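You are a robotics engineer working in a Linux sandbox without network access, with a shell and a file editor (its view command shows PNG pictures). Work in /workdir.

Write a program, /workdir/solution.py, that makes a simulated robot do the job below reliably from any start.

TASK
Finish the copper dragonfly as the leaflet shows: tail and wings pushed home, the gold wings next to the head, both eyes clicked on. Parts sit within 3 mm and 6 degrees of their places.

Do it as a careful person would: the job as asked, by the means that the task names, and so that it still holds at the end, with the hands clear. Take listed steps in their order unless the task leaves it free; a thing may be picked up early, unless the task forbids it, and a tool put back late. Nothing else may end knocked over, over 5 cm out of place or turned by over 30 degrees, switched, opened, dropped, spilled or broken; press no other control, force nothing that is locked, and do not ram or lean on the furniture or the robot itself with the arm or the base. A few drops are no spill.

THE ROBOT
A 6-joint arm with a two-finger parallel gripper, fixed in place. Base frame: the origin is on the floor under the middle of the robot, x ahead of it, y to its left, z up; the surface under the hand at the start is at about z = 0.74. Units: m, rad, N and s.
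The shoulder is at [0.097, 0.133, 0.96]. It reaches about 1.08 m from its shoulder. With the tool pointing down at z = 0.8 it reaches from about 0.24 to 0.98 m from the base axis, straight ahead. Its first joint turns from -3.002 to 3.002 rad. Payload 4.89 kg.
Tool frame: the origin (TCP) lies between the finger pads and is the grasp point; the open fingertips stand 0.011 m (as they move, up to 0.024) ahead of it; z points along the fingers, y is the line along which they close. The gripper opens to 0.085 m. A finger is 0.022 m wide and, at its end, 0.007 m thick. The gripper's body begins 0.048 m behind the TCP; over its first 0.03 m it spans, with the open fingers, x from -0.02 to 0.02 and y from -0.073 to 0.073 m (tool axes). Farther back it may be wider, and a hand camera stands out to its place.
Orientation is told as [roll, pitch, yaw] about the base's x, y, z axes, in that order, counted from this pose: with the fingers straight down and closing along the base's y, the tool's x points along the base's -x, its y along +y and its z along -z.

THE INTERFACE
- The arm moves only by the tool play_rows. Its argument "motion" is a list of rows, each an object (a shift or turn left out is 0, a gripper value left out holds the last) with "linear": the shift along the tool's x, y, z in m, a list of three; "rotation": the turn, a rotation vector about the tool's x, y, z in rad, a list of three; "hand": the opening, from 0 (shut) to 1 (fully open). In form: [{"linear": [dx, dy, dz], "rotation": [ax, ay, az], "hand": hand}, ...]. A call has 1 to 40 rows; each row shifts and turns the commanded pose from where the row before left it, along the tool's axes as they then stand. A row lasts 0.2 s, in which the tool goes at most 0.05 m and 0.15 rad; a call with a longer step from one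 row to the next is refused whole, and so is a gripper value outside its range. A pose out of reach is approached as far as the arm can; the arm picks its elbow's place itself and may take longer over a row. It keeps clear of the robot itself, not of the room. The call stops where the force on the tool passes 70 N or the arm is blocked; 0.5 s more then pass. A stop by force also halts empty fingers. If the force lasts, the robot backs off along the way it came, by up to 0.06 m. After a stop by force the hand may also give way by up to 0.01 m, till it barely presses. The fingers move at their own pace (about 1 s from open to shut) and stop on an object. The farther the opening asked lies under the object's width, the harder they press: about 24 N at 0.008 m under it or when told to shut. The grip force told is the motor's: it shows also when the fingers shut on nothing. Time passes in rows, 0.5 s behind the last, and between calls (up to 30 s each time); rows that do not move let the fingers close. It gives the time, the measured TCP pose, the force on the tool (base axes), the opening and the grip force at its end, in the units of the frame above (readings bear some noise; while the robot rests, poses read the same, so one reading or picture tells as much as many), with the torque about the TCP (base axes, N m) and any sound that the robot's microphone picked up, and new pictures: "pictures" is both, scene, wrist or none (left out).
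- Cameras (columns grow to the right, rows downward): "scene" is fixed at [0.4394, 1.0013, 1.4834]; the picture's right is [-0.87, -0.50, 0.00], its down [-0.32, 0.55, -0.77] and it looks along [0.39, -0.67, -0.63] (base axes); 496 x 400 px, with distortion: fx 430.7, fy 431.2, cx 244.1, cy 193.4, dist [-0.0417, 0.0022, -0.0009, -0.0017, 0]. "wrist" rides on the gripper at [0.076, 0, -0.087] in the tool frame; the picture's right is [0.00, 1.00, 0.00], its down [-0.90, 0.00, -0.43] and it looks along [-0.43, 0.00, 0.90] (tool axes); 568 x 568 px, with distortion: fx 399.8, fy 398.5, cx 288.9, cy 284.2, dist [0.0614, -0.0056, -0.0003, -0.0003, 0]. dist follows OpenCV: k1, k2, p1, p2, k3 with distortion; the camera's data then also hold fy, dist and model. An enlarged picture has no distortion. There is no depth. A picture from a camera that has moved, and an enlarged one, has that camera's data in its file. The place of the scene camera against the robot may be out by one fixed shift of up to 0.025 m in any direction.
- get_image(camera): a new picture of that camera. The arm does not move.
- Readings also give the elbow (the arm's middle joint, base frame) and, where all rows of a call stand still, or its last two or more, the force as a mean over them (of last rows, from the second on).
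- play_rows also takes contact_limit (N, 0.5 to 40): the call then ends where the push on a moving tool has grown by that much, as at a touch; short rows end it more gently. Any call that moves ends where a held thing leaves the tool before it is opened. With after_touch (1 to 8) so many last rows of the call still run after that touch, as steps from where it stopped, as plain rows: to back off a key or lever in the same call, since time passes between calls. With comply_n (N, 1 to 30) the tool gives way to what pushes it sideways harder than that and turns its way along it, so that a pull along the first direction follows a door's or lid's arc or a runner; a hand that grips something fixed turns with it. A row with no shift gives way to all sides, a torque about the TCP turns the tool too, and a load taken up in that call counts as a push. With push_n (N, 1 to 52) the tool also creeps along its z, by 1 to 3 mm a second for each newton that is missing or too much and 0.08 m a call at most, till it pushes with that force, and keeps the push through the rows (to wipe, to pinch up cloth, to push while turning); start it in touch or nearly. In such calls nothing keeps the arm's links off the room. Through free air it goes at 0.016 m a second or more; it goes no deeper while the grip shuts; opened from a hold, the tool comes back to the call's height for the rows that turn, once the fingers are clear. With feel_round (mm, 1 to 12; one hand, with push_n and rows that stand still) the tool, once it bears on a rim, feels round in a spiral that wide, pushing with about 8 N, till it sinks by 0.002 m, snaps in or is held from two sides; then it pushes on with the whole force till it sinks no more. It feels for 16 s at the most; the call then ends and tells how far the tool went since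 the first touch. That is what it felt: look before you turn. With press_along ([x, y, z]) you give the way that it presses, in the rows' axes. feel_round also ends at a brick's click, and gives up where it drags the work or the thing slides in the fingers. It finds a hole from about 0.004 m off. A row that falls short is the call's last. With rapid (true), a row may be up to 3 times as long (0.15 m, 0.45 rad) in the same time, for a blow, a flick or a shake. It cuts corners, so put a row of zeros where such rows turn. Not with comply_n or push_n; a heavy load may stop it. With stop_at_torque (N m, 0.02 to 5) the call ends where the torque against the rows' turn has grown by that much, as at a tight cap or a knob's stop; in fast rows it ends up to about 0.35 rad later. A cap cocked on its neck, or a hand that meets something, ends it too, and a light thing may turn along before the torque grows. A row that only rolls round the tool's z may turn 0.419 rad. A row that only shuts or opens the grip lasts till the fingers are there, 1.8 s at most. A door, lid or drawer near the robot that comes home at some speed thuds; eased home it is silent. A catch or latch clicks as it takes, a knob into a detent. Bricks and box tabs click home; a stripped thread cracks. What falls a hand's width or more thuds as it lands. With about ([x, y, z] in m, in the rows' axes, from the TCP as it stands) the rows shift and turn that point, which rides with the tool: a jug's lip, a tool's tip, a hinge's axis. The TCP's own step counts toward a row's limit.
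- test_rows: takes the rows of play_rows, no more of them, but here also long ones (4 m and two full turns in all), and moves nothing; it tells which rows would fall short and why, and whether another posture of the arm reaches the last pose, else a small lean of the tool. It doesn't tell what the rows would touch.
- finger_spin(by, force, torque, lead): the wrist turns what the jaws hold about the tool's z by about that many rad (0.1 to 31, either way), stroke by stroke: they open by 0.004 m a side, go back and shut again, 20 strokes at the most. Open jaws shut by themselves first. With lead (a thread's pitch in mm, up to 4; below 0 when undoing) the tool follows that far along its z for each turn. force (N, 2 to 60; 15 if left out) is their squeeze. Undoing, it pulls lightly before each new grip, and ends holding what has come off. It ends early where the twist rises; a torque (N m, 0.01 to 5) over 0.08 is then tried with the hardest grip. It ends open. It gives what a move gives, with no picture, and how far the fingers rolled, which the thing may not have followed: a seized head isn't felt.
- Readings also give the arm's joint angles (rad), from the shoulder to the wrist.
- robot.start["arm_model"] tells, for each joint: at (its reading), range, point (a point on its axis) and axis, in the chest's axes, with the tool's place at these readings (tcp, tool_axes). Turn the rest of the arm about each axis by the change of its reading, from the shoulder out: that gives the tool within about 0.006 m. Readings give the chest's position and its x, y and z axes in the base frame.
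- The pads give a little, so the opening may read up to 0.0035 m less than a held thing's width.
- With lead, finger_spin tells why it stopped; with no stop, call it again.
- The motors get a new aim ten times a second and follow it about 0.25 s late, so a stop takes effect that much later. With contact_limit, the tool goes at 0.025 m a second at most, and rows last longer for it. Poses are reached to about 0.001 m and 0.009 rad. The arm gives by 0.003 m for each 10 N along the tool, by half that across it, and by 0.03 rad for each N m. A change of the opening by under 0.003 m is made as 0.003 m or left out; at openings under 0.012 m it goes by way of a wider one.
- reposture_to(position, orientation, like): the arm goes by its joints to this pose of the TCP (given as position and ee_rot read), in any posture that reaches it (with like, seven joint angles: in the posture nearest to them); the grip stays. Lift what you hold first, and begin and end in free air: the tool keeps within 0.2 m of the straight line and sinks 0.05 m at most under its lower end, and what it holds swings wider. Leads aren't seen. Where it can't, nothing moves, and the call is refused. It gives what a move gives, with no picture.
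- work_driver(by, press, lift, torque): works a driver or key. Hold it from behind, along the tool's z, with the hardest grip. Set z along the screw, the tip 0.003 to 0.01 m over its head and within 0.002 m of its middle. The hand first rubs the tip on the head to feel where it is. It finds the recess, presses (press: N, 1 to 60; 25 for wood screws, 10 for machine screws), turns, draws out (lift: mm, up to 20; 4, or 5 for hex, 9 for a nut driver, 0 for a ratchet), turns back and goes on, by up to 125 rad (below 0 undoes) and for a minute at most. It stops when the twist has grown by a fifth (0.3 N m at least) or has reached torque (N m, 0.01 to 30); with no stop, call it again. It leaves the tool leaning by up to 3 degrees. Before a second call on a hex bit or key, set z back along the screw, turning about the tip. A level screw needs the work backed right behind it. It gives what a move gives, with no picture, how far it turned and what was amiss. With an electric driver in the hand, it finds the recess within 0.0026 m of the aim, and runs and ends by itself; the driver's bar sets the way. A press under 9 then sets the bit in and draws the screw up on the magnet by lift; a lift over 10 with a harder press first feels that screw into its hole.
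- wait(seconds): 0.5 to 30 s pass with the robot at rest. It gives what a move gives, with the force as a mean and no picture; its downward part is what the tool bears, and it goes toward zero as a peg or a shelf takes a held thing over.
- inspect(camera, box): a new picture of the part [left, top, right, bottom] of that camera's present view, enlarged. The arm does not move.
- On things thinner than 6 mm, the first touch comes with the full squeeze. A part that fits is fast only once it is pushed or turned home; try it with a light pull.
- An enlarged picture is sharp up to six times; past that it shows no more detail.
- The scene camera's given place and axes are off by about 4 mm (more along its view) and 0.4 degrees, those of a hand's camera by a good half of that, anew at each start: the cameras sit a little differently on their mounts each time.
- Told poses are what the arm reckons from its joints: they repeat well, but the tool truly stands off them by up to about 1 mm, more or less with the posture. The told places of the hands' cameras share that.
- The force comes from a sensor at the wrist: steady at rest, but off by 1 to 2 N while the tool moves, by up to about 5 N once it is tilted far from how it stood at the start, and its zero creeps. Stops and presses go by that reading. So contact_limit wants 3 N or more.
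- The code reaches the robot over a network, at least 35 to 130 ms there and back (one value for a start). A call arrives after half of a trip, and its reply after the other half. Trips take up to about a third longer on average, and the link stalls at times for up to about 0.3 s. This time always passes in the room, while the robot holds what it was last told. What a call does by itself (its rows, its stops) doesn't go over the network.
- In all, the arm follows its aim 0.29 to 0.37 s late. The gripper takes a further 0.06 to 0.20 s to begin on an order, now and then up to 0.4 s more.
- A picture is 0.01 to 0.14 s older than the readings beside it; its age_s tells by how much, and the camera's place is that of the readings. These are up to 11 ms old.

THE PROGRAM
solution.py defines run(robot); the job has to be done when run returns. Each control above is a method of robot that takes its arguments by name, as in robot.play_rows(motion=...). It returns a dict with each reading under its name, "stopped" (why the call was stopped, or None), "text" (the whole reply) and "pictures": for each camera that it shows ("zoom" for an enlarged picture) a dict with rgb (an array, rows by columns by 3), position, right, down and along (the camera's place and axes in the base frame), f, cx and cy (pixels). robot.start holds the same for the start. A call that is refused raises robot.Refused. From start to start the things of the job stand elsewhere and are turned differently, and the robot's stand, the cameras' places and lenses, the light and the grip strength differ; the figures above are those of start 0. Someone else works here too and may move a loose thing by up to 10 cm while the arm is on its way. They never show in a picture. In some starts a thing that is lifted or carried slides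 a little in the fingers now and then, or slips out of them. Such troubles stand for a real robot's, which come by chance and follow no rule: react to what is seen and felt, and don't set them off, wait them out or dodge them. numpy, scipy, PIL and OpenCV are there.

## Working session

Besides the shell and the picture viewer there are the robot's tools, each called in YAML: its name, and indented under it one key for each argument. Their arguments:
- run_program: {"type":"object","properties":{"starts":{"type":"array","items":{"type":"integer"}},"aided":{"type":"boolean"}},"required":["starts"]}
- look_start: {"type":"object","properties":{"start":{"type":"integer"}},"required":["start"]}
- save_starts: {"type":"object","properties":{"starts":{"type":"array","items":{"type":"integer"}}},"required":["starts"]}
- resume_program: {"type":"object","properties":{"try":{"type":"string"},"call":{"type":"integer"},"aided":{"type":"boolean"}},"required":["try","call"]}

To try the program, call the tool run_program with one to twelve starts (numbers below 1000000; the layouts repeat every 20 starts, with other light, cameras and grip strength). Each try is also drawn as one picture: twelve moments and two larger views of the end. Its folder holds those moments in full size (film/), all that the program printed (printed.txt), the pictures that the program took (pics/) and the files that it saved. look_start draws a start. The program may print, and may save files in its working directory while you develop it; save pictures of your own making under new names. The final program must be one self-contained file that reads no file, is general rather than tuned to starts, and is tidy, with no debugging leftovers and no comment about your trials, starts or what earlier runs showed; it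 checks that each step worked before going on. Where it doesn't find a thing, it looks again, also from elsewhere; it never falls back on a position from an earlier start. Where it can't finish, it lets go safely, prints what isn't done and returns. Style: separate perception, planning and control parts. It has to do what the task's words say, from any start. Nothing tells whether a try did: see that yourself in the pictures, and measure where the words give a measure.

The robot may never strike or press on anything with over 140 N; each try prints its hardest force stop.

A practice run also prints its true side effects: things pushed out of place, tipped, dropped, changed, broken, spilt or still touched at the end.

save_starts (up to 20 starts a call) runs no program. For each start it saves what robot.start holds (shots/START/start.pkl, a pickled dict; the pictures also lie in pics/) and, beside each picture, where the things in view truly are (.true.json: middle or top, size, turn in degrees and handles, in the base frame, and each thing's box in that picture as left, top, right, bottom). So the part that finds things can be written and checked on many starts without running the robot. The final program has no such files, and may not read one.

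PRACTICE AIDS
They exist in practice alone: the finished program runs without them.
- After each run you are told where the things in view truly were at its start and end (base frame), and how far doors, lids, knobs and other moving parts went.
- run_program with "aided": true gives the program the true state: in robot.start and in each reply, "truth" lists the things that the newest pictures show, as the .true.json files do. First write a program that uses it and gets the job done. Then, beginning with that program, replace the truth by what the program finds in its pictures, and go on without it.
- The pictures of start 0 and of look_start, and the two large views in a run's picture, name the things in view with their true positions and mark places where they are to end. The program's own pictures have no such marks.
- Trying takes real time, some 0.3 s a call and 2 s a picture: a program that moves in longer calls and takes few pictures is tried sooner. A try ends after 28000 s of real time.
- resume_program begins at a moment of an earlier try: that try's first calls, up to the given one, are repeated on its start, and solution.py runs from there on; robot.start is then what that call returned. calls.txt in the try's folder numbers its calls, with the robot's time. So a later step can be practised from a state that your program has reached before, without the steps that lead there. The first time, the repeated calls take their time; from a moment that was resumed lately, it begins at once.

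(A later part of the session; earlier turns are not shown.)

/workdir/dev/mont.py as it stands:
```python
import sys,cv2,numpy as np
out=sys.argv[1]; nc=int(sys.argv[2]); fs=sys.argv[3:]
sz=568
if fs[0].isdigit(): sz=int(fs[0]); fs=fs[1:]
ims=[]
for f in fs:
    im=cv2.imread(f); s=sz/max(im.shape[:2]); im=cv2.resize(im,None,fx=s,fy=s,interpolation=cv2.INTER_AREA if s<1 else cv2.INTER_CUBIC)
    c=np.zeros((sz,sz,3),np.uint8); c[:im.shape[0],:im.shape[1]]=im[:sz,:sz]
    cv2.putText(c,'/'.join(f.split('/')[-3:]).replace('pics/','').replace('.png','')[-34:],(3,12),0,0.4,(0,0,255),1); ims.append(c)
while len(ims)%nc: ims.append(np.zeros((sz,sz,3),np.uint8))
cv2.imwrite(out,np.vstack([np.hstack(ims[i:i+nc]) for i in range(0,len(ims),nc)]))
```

run_program:
  starts: [0,2]
  aided: true

```text
start 0: the program ran to its end; ended at 189 s after 162 calls; force stops 0; side effects: none; picture: runs/004_start0/film.png
truly, at the start (base frame, m): dragonfly body middle [0.787, 0.286, 0.817], turned -178.0 degrees; narrow gold wing middle [0.734, 0.567, 0.774], turned 71.0 degrees; narrow gold wing middle [0.74, -0.013, 0.774], turned -55.0 degrees; broad green wing middle [0.812, 0.532, 0.774], turned 71.0 degrees; broad green wing middle [0.806, 0.042, 0.774], turned -55.0 degrees; jointed tail middle [0.877, 0.088, 0.774], turned -55.0 degrees; dragonfly head middle [0.874, 0.38, 0.754], turned -180.0 degrees; bead eye middle [0.684, 0.275, 0.748], turned 151.0 degrees; bead eye middle [0.651, 0.22, 0.748], turned 22.0 degrees; tail board middle [0.805, 0.038, 0.757], turned -55.0 degrees
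truly, at the end (base frame, m): dragonfly body middle [0.787, 0.286, 0.817], turned -178.0 degrees; narrow gold wing middle [0.734, 0.567, 0.774], turned 71.0 degrees; narrow gold wing middle [0.74, -0.013, 0.774], turned -55.0 degrees; broad green wing middle [0.812, 0.532, 0.774], turned 71.0 degrees; broad green wing middle [0.806, 0.042, 0.774], turned -55.0 degrees; jointed tail middle [0.877, 0.088, 0.774], turned -55.0 degrees; dragonfly head middle [0.874, 0.38, 0.754], turned -180.0 degrees; bead eye middle [0.684, 0.275, 0.748], turned 151.0 degrees; bead eye middle [0.651, 0.22, 0.748], turned 22.0 degrees; tail board middle [0.805, 0.038, 0.757], turned -55.0 degrees
088, 0.774], 'size': [0.14, 0.015, 0.015], 'yaw': -55.0, 'tilt': 0, 'foot_top_z': [0.766, 0.781]}, {'name': 'dragonfly head', 'centre': [0.874, 0.38, 0.754], 'size': [0.05, 0.024, 0.029], 'yaw': -180.0, 'tilt': 0, 'foot_top_z': [0.74, 0.769]}, {'name': 'bead eye', 'centre': [0.684, 0.275, 0.748], 'size': [0.017, 0.017, 0.016], 'yaw': 151.0, 'tilt': 0, 'foot_top_z': [0.74, 0.756]}, {'name': 'bead eye', 'centre': [0.651, 0.22, 0.748], 'size': [0.017, 0.017, 0.016], 'yaw': 22.0, 'tilt': 0, 'foot_top_z': [0.74, 0.756]}, {'name': 'tail board', 'centre': [0.805, 0.038, 0.757], 'size': [0.17, 0.235, 0.035], 'yaw': -55.0, 'tilt': 0, 'foot_top_z': [0.74, 0.775]}], 'pictures': {}}
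{'stopped': None, 'text': 'would fall short: row 2 (row 2: joint 6 at its end (1 is at the shoulder); short by 0.001 m and 0.471 rad; another posture of the arm reaches the last pose)', 'would fall short': 'row 2 (row 2: joint 6 at its end (1 is at the shoulder); short by 0.001 m and 0.471 rad; another posture of the arm reaches the last pose)', 'truth': [{'name': 'dragonfly body', 'centre': [0.787, 0.286, 0.817], 'size': [0.15, 0.12, 0.155], 'yaw': -178.0, 'tilt': 0, 'foot_top_z': [0.74, 0.895]}, {'name': 'narrow gold wing', 'centre': [0.734, 0.567, 0.774], 'size': [0.15, 0.031, 0.009], 'yaw': 71.0, 'tilt': 0, 'foot_top_z': [0.769, 0.778]}, {'name': 'narrow gold wing', 'centre': [0.74, -0.013, 0.774], 'size': [0.15, 0.031, 0.009], 'yaw': -55.0, 'tilt': 0, 'foot_top_z': [0.769, 0.778]}, {'name': 'broad green wing', 'centre': [0.812, 0.532, 0.774], 'size': [0.135, 0.041, 0.009], 'yaw': 71.0, 'tilt': 0, 'foot_top_z': [0.769, 0.778]}, {'name': 'broad green wing', 'centre': [0.806, 0.042, 0.774], 'size': [0.135, 0.041, 0.009], 'yaw': -55.0, 'tilt': 0, 'foot_top_z': [0.769, 0.778]}, {'name': 'jointed tail', 'centre': [0.877, 0.088, 0.774], 'size': [0.14, 0.015, 0.015], 'yaw': -55.0, 'tilt': 0, 'foot_top_z': [0.766, 0.781]}, {'name': 'dragonfly head', 'centre': [0.874, 0.38, 0.754], 'size': [0.05, 0.024, 0.029], 'yaw': -180.0, 'tilt': 0, 'foot_top_z': [0.74, 0.769]}, {'name': 'bead eye', 'centre': [0.684, 0.275, 0.748], 'size': [0.017, 0.017, 0.016], 'yaw': 151.0, 'tilt': 0, 'foot_top_z': [0.74, 0.756]}, {'name': 'bead eye', 'centre': [0.651, 0.22, 0.748], 'size': [0.017, 0.017, 0.016], 'yaw': 22.0, 'tilt': 0, 'foot_top_z': [0.74, 0.756]}, {'name': 'tail board', 'centre': [0.805, 0.038, 0.757], 'size': [0.17, 0.235, 0.035], 'yaw': -55.0, 'tilt': 0, 'foot_top_z': [0.74, 0.775]}],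 'pictures': {}}

start 2: the program ran to its end; ended at 44 s after 32 calls; force stops 0; side effects: none; picture: runs/004_start2/film.png
truly, at the start (base frame, m): dragonfly body middle [0.693, 0.253, 0.817], turned -10.0 degrees; narrow gold wing middle [0.554, 0.491, 0.774], turned 106.0 degrees; narrow gold wing middle [0.666, 0.003, 0.774], turned -72.0 degrees; broad green wing middle [0.638, 0.507, 0.774], turned 106.0 degrees; broad green wing middle [0.745, 0.036, 0.774], turned -72.0 degrees; jointed tail middle [0.826, 0.06, 0.774], turned -72.0 degrees; dragonfly head middle [0.729, 0.363, 0.752], turned 11.0 degrees; bead eye middle [0.487, 0.285, 0.748], turned -7.0 degrees; bead eye middle [0.529, 0.307, 0.748], turned 158.0 degrees
truly, at the end (base frame, m): dragonfly body middle [0.693, 0.253, 0.817], turned -10.0 degrees; narrow gold wing middle [0.554, 0.491, 0.774], turned 106.0 degrees; narrow gold wing middle [0.666, 0.003, 0.774], turned -72.0 degrees; broad green wing middle [0.638, 0.507, 0.774], turned 106.0 degrees; broad green wing middle [0.745, 0.036, 0.774], turned -72.0 degrees; jointed tail middle [0.826, 0.06, 0.774], turned -72.0 degrees; dragonfly head middle [0.729, 0.363, 0.752], turned 11.0 degrees; bead eye middle [0.487, 0.285, 0.748], turned -7.0 degrees; bead eye middle [0.529, 0.307, 0.748], turned 158.0 degrees; head board middle [0.635, 0.509, 0.756], turned -74.0 degrees; dragonfly leaflet middle [0.941, 0.589, 0.873], turned -77.0 degrees; tail board middle [0.743, 0.033, 0.757], turned -72.0 degrees
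head0 [-1.1 -0.2 -0.2] [-0.0048  0.0067 -0.0057]
head1 [-0.7  0.7  0.6] [-0.0036 -0.0011  0.0006]
head2 [ 0.7 -0.4  0.3] [0.0021 0.0022 0.0027]
head3 [-0.1  1.   0.7] [ 0.0088  0.0005 -0.0063]
head4 [ 0.7  0.  -0.6] [-0.0038  0.0013  0.0011]
head5 [ 0.4 -0.3  0.4] [-0.0033  0.0006 -0.0016]
head6 [-38.6  22.9  74.5] [-0.233   0.1502  1.0595]
head7 [-0.2  0.4  0.2] [ 0.0001  0.0024 -0.0033]
```

```bash
cd /workdir && cut -c1-260 runs/004_start0/printed.txt; cat > dev/dump.py <<'EOF'
import sys,glob,pickle,cv2,os
for d in sys.argv[1:]:
    os.makedirs(d+'/v',exist_ok=True)
    for f in glob.glob(d+'/*.pkl'):
        r=pickle.load(open(f,'rb'))['rep']
        for p in r['pictures'].values(): cv2.imwrite(d+'/v/'+os.path.basename(f)[:-4]+'.png',p['rgb'][:,:,::-1])
EOF
python3 dev/dump.py runs/004_start0 runs/004_start2; V=runs/004_start0/v; python3 dev/mont.py pics/a.png 3 $V/body{1,2,3,6,7,1f}.png;  python3 dev/mont.py pics/b.png 5 380 $V/w0_* $V/w1_* $V/w2_*; python3 dev/mont.py pics/c.png 5 380 $V/head* $V/eye* runs/004_start2/v/head* $V/hand*
```

```text
body0 [-0.  -0.4  0.1] [0.     0.0086 0.    ]
body1 [ 0.4 -0.2 -0.9] [-0.002   0.0016  0.0035]
body2 [0.  0.1 0.3] [-0.      0.0021 -0.0015]
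body3 [ 0.6  0.6 -0.1] [-0.0026 -0.0044  0.0045]
body4 [ 0.4 -0.2 -0.9] [-0.0066  0.005  -0.0028]
body5 [-0.8  0.4  0. ] [-0.0004  0.0048  0.0032]
body6 [ 37.9 -30.7  66.9] [ 0.6824 -0.4256 -2.0202]
body7 [ -3.  -54.7  70.9] [ 0.4752 -0.5937 -1.32  ]
body8 [-15.8  25.2  42.5] [-0.3133 -0.0979 -1.3072]
body9 [-13.8  20.4  40.1] [-0.2819 -0.0096 -0.4786]
w0_all [-0.1  0.4 -0. ] [0.0007 0.0025 0.0035]
w0_side [-0.  -0.6 -0.2] [-0.0033  0.0009  0.003 ]
w0_0 [0.4 0.5 0.4] [0.0001 0.0033 0.0005]
w0_1 [-0.1  0.9 -0.3] [ 0.0056  0.0009 -0.0002]
w0_2 [-0.9 -0.2 -0.3] [0.0009 0.0046 0.001 ]
w1_all [-0.2 -0.1 -0.8] [-0.0033 -0.0003 -0.0002]
w1_side [ 0.2 -0.2 -0.1] [-0.0027  0.0001 -0.002 ]
w1_0 [ 0.5 -0.1  0.7] [ 0.0029 -0.0008 -0.0015]
w1_1 [ 0.7 -0.1  0.4] [0.0008 0.0001 0.0007]
w1_2 [-0.3  0.2 -0.4] [-0.0014  0.001  -0.0002]
w2_all [-13.1  -1.1  54.9] [ 0.0107 -0.0578 -0.0468]
w2_side [-0.3  0.8 -0.5] [ 0.0025 -0.0011  0.0014]
w2_0 [ 0.  -0.1 -0.4] [-0.0058  0.0017 -0.002 ]
w2_1 [ 0.6 -0.1 -0.3] [ 0.0031 -0.0019 -0.0006]
w2_2 [-0.4 -0.5 -0.5] [-0.003   0.0054 -0.007 ]
head0 [-35.  -66.1  68.7] [-0.0281 -0.2577 -0.0531]
head1 [-0.2 -0.3  0.4] [0.0013 0.0047 0.0038]
head2 [-25.  -23.6 147.5] [0.0377 0.0252 0.33  ]
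eye0 [ 0.6 -0.2 -0. ] [-0.0048  0.0047 -0.0007]
eye1 [-0.  -0.5  0.4] [ 0.      0.0026 -0.002 ]
eye2 [0.3 0.1 0.7] [-0.0038 -0.0034  0.0011]
corr [0.6001 0.1003 1.    ] [-0.002, -0.002, 0.002]
corr [0.6001 0.1003 1.    ] [-0.001, -0.002, -0.007]
corr [0.6004 0.0995 1.    ] [0.0, -0.002, 0.002]
corr [0.6001 0.1003 0.9998] [-0.002, -0.002, 0.002]
corr [0.6001 0.1002 0.9998] [-0.002, -0.002, 0.002]
corr [0.5992 0.0997 1.    ] [0.002, 0.01, -0.009]
null [0.5992 0.0997 0.9999] [0.002, 0.01, -0.007]
null [0.5992 0.0997 0.9999] [0.002, 0.01, -0.007]
null [0.5993 0.0997 0.9999] [0.002, 0.01, -0.007]
step [0.5992 0.0997 0.9999] [0.002, 0.01, -0.007] [-0.1, 1.0, 0.1]
step [0.5993 0.0997 1.    ] [0.002, 0.01, -0.007] [0.2, 1.0, 0.3]
step [0.5993 0.0997 0.9999] [0.002, 0.01, -0.007] [-0.2, 0.7, 0.0]
step [0.5984 0.0994 0.9997] [0.002, 0.01, -0.007] [0.8, 1.2, 0.4]
step [0.5984 0.0994 0.9997] [0.002, 0.01, -0.007] [0.5, 0.9, 0.5]
step [0.5984 0.0995 0.9997] [0.002, 0.01, -0.007] [0.4, 0.8, 0.4]
step [0.5979 0.1003 1.0001] [0.002, 0.01, -0.007] [0.6, 0.6, 0.6]
step [0.5972 0.0998 1.    ] [0.002, 0.01, -0.007] [0.5, 0.5, 0.7]
big [0.5673 0.0998 1.0005] [0.004, 0.008, -0.007] [0.3, 0.5, 1.1]
big [0.5974 0.0999 0.9996] [0.002, 0.012, -0.007] [0.2, 0.1, 0.4]
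big [0.5674 0.0999 1.0003] [0.002, 0.008, -0.007] [0.6, 0.3, 0.7]
big [0.5971 0.0995 1.0002] [0.002, 0.012, -0.007] [0.0, 0.6, 0.8]
big [0.5671 0.0996 1.0003] [0.004, 0.008, -0.007] [0.8, -0.2, 0.3]
big [0.5974 0.0997 0.9994] [0.002, 0.012, -0.007] [0.1, 0.8, 1.1]
0.5 0.0429 0.0
0.3 0.0255 0.1
0.18 0.0147 0.2
0 0.0 19.6
{'stopped': None, 'text': 'would fall short: row 1 (row 1: joint 3 at its end (1 is at the shoulder); short by 0.266 m and 0.0 rad; no clear posture reaches the last pose from here)', 'would fall short': 'row 1 (row 1: joint 3 at its end (1 is at the shoulder)
{'stopped': None, 'text': 'every row is in reach', 'every row is in reach': '', 'truth': [{'name': 'dragonfly body', 'centre': [0.787, 0.286, 0.817], 'size': [0.15, 0.12, 0.155], 'yaw': -178.0, 'tilt': 0, 'foot_top_z': [0.74, 0.895]}, {'name': 'narrow gold win
{'stopped': None, 'text': 'would fall short: row 2 (row 2: joint 6 at its end (1 is at the shoulder); short by 0.001 m and 0.471 rad; another posture of the arm reaches the last pose)', 'would fall short': 'row 2 (row 2: joint 6 at its end (1 is at the shoulde
```

View /workdir/pics/a.png

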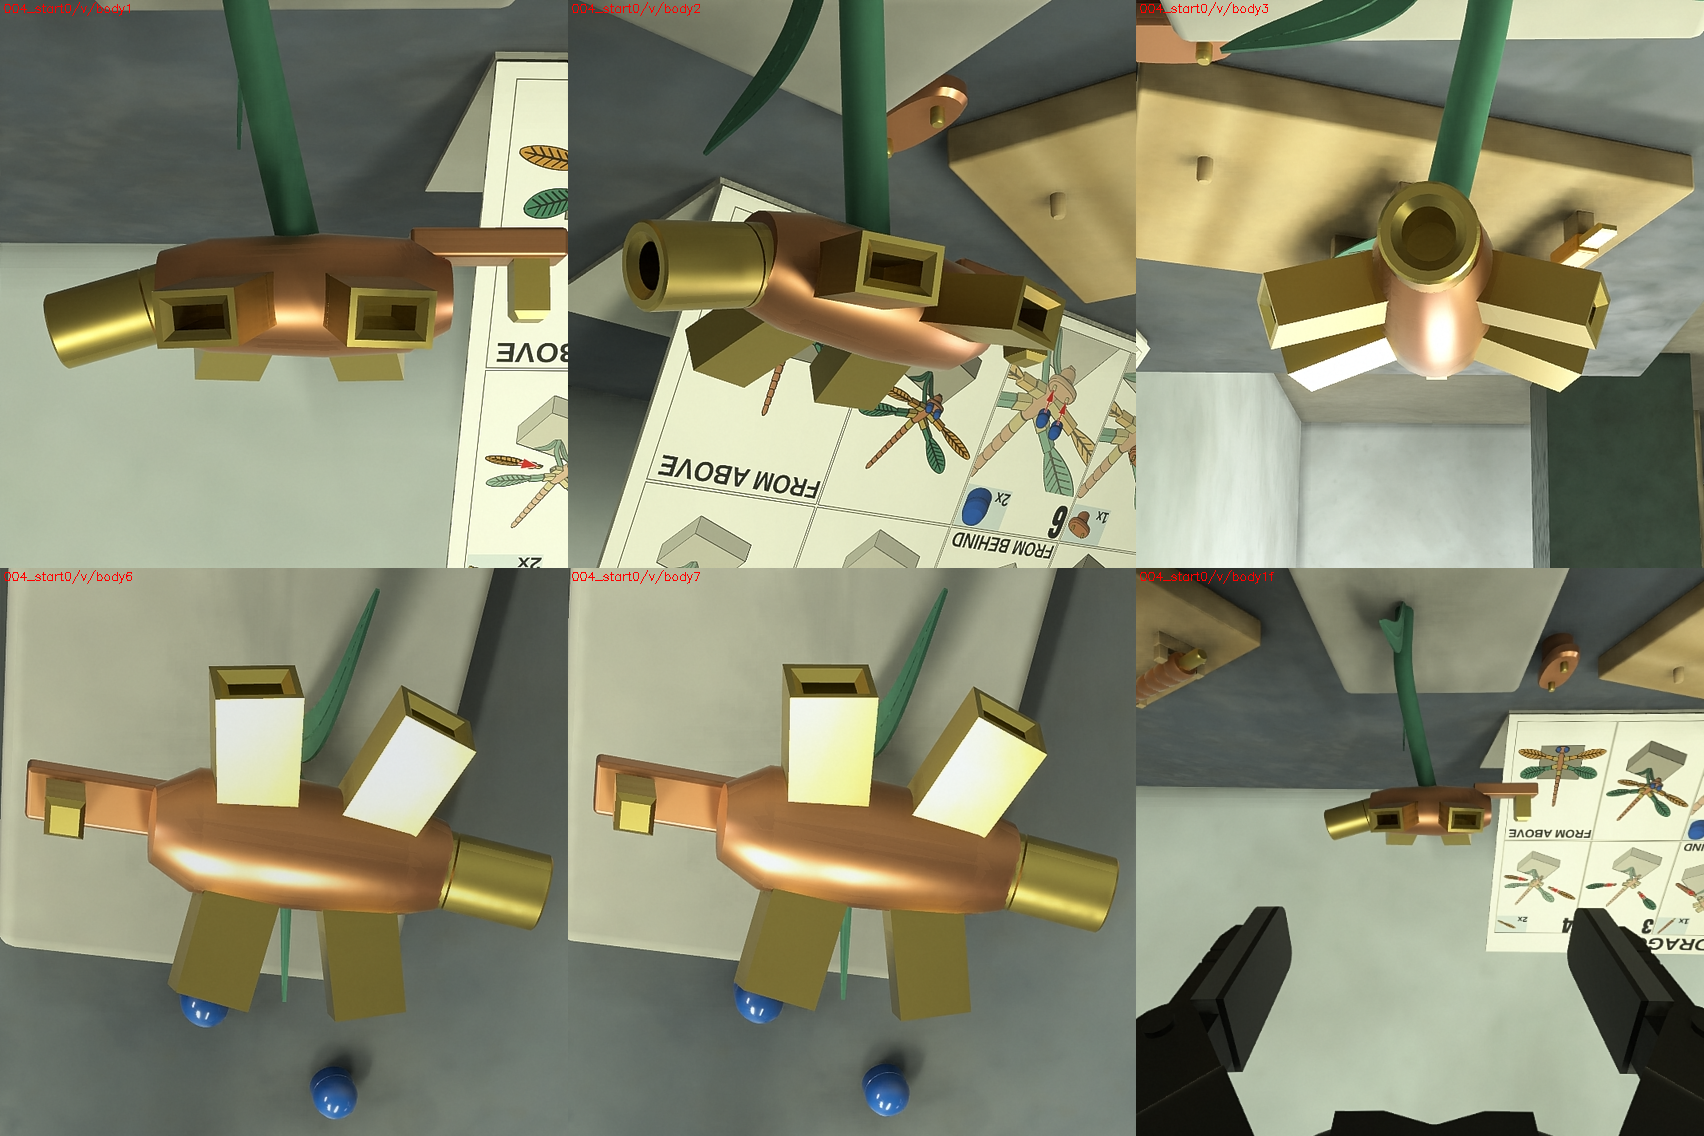

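View /workdir/pics/b.png

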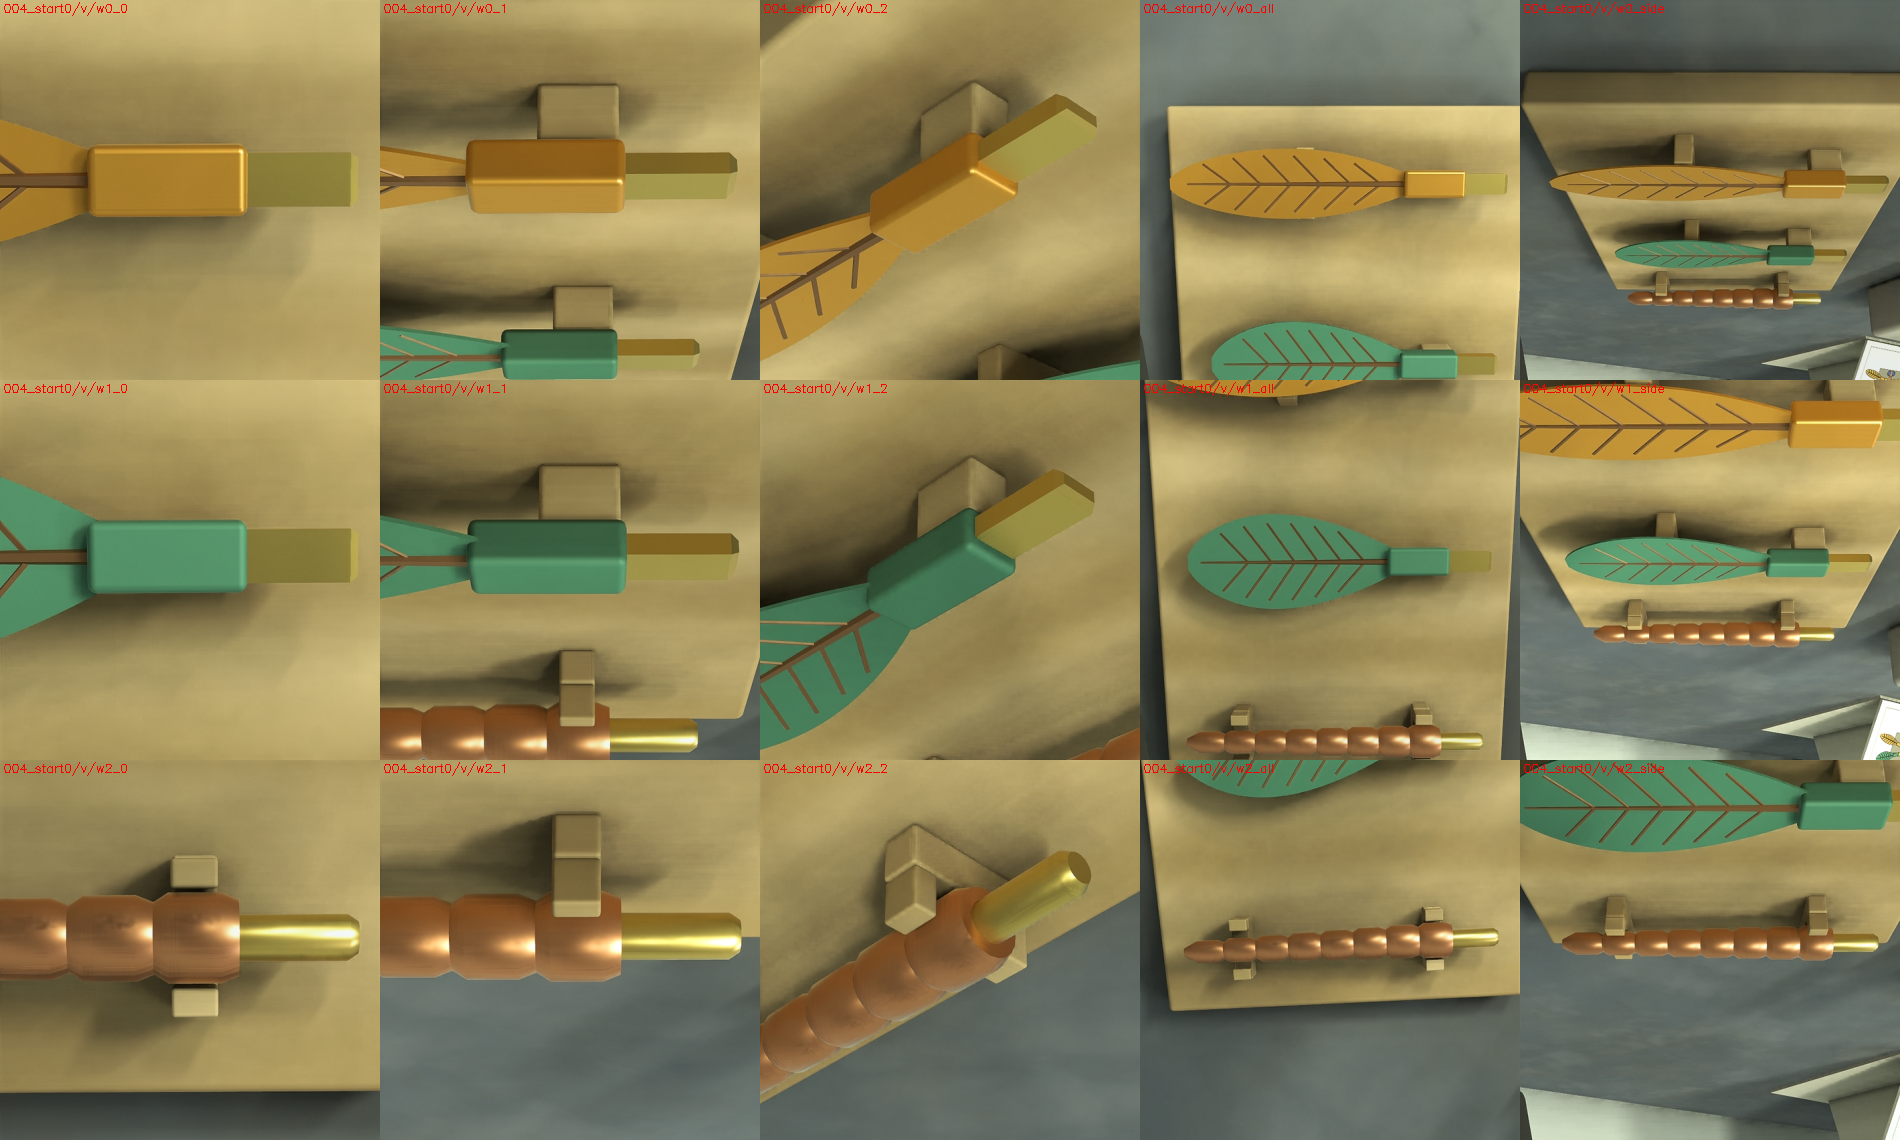

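View /workdir/pics/c.png

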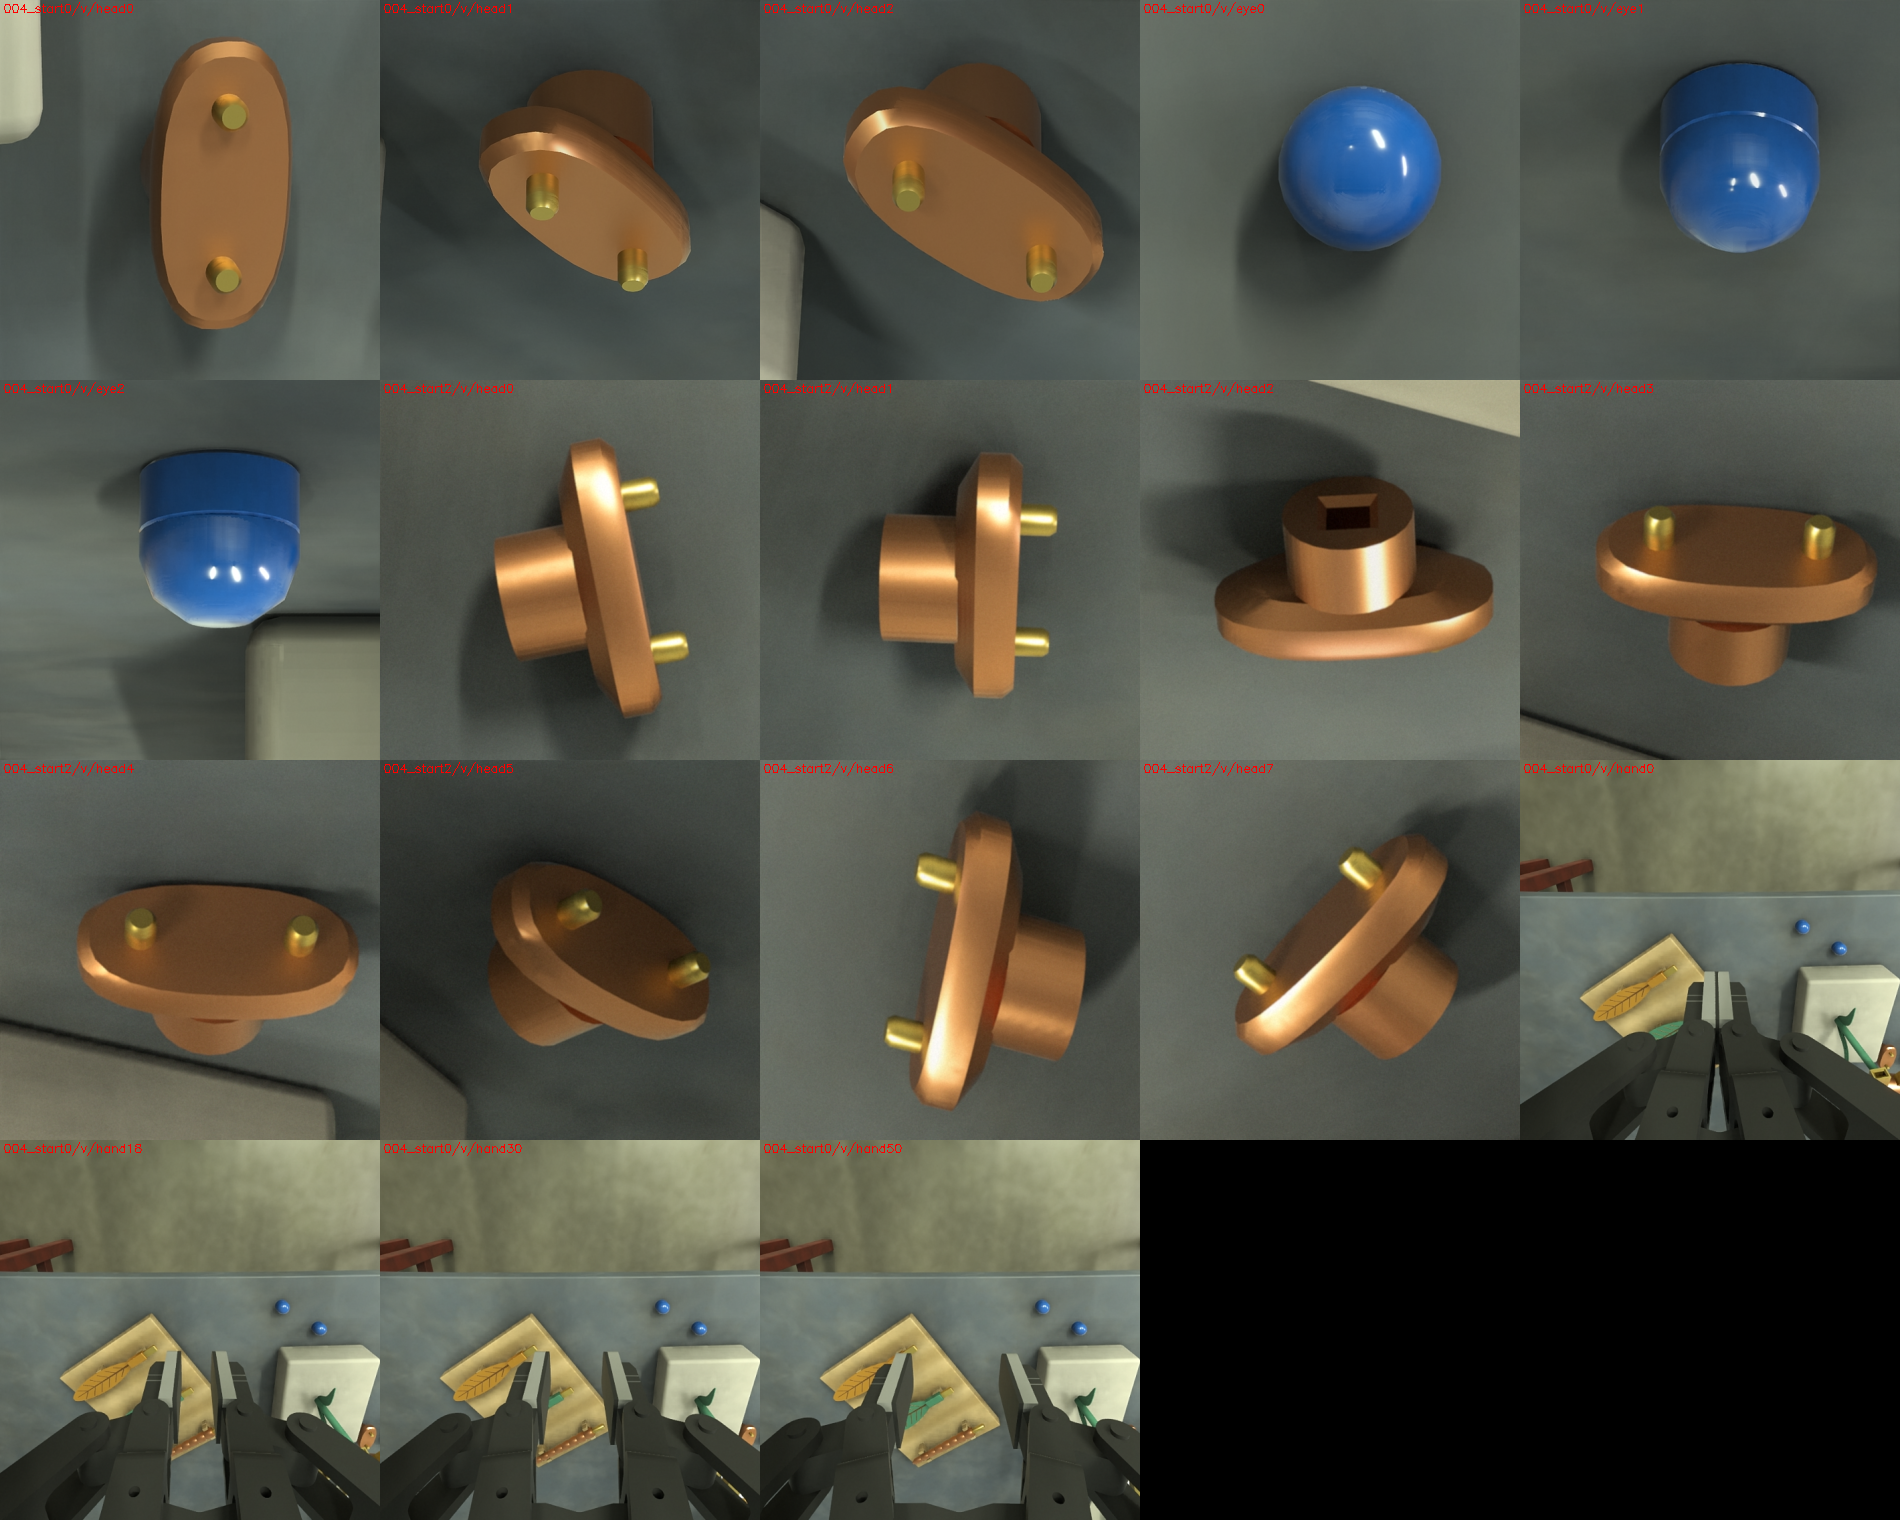

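```bash
cd /workdir
python3 -c "
import pickle,numpy as np
np.set_printoptions(precision=4,suppress=True,linewidth=200)
from scipy.spatial.transform import Rotation as Rot
for i in range(20):
    s=pickle.load(open(f'shots/{i}/start.pkl','rb')); m=s['arm_model']; w=s['pictures']['wrist']
    P=np.array(m['point']); R=Rot.from_euler('xyz',s['ee_rot']).as_matrix()@np.diag([-1,1,-1])
    print(i,P[0],np.linalg.norm(np.diff(P,axis=0),axis=1),R.T@(w['position']-s['position']),R.T@w['along'],w['f'],w['fy'],w['cx'],w['cy'],w['dist'][:2])
    if i<2: print(m['range'],m['at'])
"; cat runs/004_start0/pics/*zoom.json | head -c 900
```

```text
0 [0.06 0.   0.  ] [0.1381 0.     0.4448 0.3919 0.1269 0.1414] [ 0.0762  0.0013 -0.0876] [-0.4297  0.0003  0.903 ] 399.8 398.5 288.9 284.2 [ 0.0614 -0.0056]
[[-2.96706, 2.96706], [-1.65806, 1.95477], [0.0, 0.0], [0.03491, 2.86234], [-1.15192, 4.76475], [-2.96706, 2.96706], [-3.05433, 3.05433]] [-0.27105, 0.14591, 0.0, 1.55806, 1.70344, 1.57097, -0.2714]
1 [0.06 0.   0.  ] [0.138  0.     0.4447 0.392  0.127  0.1414] [ 0.075  -0.0009 -0.0878] [-0.4314 -0.0002  0.9021] 399.8 398.5 288.9 284.2 [ 0.0614 -0.0056]
[[-2.96706, 2.96706], [-1.65806, 1.95477], [0.0, 0.0], [0.03491, 2.86234], [-1.15192, 4.76475], [-2.96706, 2.96706], [-3.05433, 3.05433]] [-0.82083, 0.18117, 0.0, 1.6825, 1.86174, 1.57219, -0.8203]
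2 [0.06 0.   0.  ] [0.138  0.     0.4447 0.392  0.127  0.1414] [ 0.076  -0.001  -0.0874] [-0.4298  0.0001  0.9029] 399.8 398.5 288.9 284.2 [ 0.0614 -0.0056]
3 [0.06 0.   0.  ] [0.138  0.     0.4448 0.392  0.127  0.1414] [ 0.0761  0.0008 -0.0878] [-0.4312  0.0011  0.9023] 399.8 398.5 288.9 284.2 [ 0.0614 -0.0056]
4 [0.06 0.   0.  ] [0.138  0.     0.4447 0.3919 0.127  0.1414] [ 0.0749  0.0002 -0.0874] [-0.4309  0.0001  0.9024] 399.8 398.5 288.9 284.2 [ 0.0614 -0.0056]
5 [0.06 0.   0.  ] [0.138  0.     0.4448 0.3919 0.127  0.1414] [ 0.075  -0.0004 -0.0872] [-0.4294 -0.0013  0.9031] 399.8 398.5 288.9 284.2 [ 0.0614 -0.0056]
6 [0.06 0.   0.  ] [0.138  0.     0.4448 0.392  0.127  0.1414] [ 0.0758 -0.0009 -0.0877] [-0.4301  0.0001  0.9029] 399.8 398.5 288.9 284.2 [ 0.0614 -0.0056]
7 [0.06 0.   0.  ] [0.138  0.     0.4447 0.3921 0.127  0.1414] [ 0.0754  0.0003 -0.0871] [-0.4312  0.0011  0.9022] 399.8 398.5 288.9 284.2 [ 0.0614 -0.0056]
8 [0.06 0.   0.  ] [0.138  0.     0.4448 0.3919 0.1269 0.1414] [ 0.0766  0.0006 -0.0874] [-0.4304  0.0006  0.9027] 399.8 398.5 288.9 284.2 [ 0.0614 -0.0056]
9 [0.06 0.   0.  ] [0.138  0.     0.4447 0.392  0.127  0.1414] [ 0.0765  0.0005 -0.0875] [-0.4309  0.0003  0.9024] 399.8 398.5 288.9 284.2 [ 0.0614 -0.0056]
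10 [0.06 0.   0.  ] [0.138  0.     0.4447 0.392  0.1271 0.1414] [ 0.0758 -0.0008 -0.0874] [-0.4316 -0.0014  0.902 ] 399.8 398.5 288.9 284.2 [ 0.0614 -0.0056]
11 [0.06 0.   0.  ] [0.138  0.     0.4447 0.3919 0.127  0.1414] [ 0.0746 -0.0003 -0.0874] [-0.4297  0.0007  0.9029] 399.8 398.5 288.9 284.2 [ 0.0614 -0.0056]
12 [0.06 0.   0.  ] [0.138  0.     0.4448 0.392  0.1269 0.1414] [ 0.0752  0.0008 -0.0877] [-0.4315 -0.0011  0.9021] 399.8 398.5 288.9 284.2 [ 0.0614 -0.0056]
13 [0.06 0.   0.  ] [0.138  0.     0.4447 0.392  0.127  0.1415] [ 0.0743  0.0001 -0.0876] [-0.43   -0.0008  0.9029] 399.8 398.5 288.9 284.2 [ 0.0614 -0.0056]
14 [0.06 0.   0.  ] [0.138  0.     0.4447 0.392  0.127  0.1414] [ 0.0749  0.0001 -0.0873] [-0.4298 -0.0002  0.9029] 399.8 398.5 288.9 284.2 [ 0.0614 -0.0056]
15 [0.06 0.   0.  ] [0.138  0.     0.4447 0.392  0.127  0.1414] [ 0.0767  0.0002 -0.0873] [-0.4306  0.0007  0.9025] 399.8 398.5 288.9 284.2 [ 0.0614 -0.0056]
16 [0.06 0.   0.  ] [0.138  0.     0.4447 0.3921 0.127  0.1415] [ 0.076   0.0009 -0.0875] [-0.4299  0.0001  0.9029] 399.8 398.5 288.9 284.2 [ 0.0614 -0.0056]
17 [0.06 0.   0.  ] [0.138  0.     0.4448 0.392  0.127  0.1414] [ 0.0759 -0.0008 -0.0872] [-0.43   -0.0011  0.9028] 399.8 398.5 288.9 284.2 [ 0.0614 -0.0056]
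18 [0.06 0.   0.  ] [0.138  0.     0.4447 0.392  0.127  0.1414] [ 0.0764 -0.0013 -0.0876] [-0.4295  0.0013  0.9031] 399.8 398.5 288.9 284.2 [ 0.0614 -0.0056]
19 [0.06 0.   0.  ] [0.138  0.     0.4447 0.392  0.127  0.1414] [ 0.0764  0.0005 -0.0873] [-0.4298  0.0011  0.9029] 399.8 398.5 288.9 284.2 [ 0.0614 -0.0056]
{"position": [0.7738, 0.2873, 1.0754], "right": [0.0004, 1.0, -0.0004], "down": [0.9831, -0.0003, 0.1827], "along": [0.1827, -0.0005, -0.9831], "f": 987.6, "cx": 289.6, "cy": 400.3, "age_s": 0.027}{"position": [0.591, 0.2867, 0.915], "right": [-0.0034, 1.0, -0.0017], "down": [0.0813, 0.002, 0.9967], "along": [0.9967, 0.0033, -0.0813], "f": 983.2, "cx": 290.8, "cy": 398.5, "age_s": 0.024}{"position": [0.6458, 0.1689, 0.954], "right": [-0.6423, 0.7665, 0.0009], "down": [0.2131, 0.1775, 0.9608], "along": [0.7363, 0.6173, -0.2773], "f": 983.5, "cx": 292.0, "cy": 403.2, "age_s": 0.048}{"position": [0.7874, 0.1003, 0.9444], "right": [-1.0, -0.0028, -0.0038], "down": [-0.0045, 0.2306, 0.9731], "along": [-0.0019, 0.9731, -0.2306], "f": 983.5, "cx": 288.4, "cy": 400.9, "age_s": 0.033}{"position": [0.7872, 0.2157, 1.0616], "right": [-1.0, 0.0025, 0.0047], "down": [0.0044, 0.885, 0.4656], "along": 
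```

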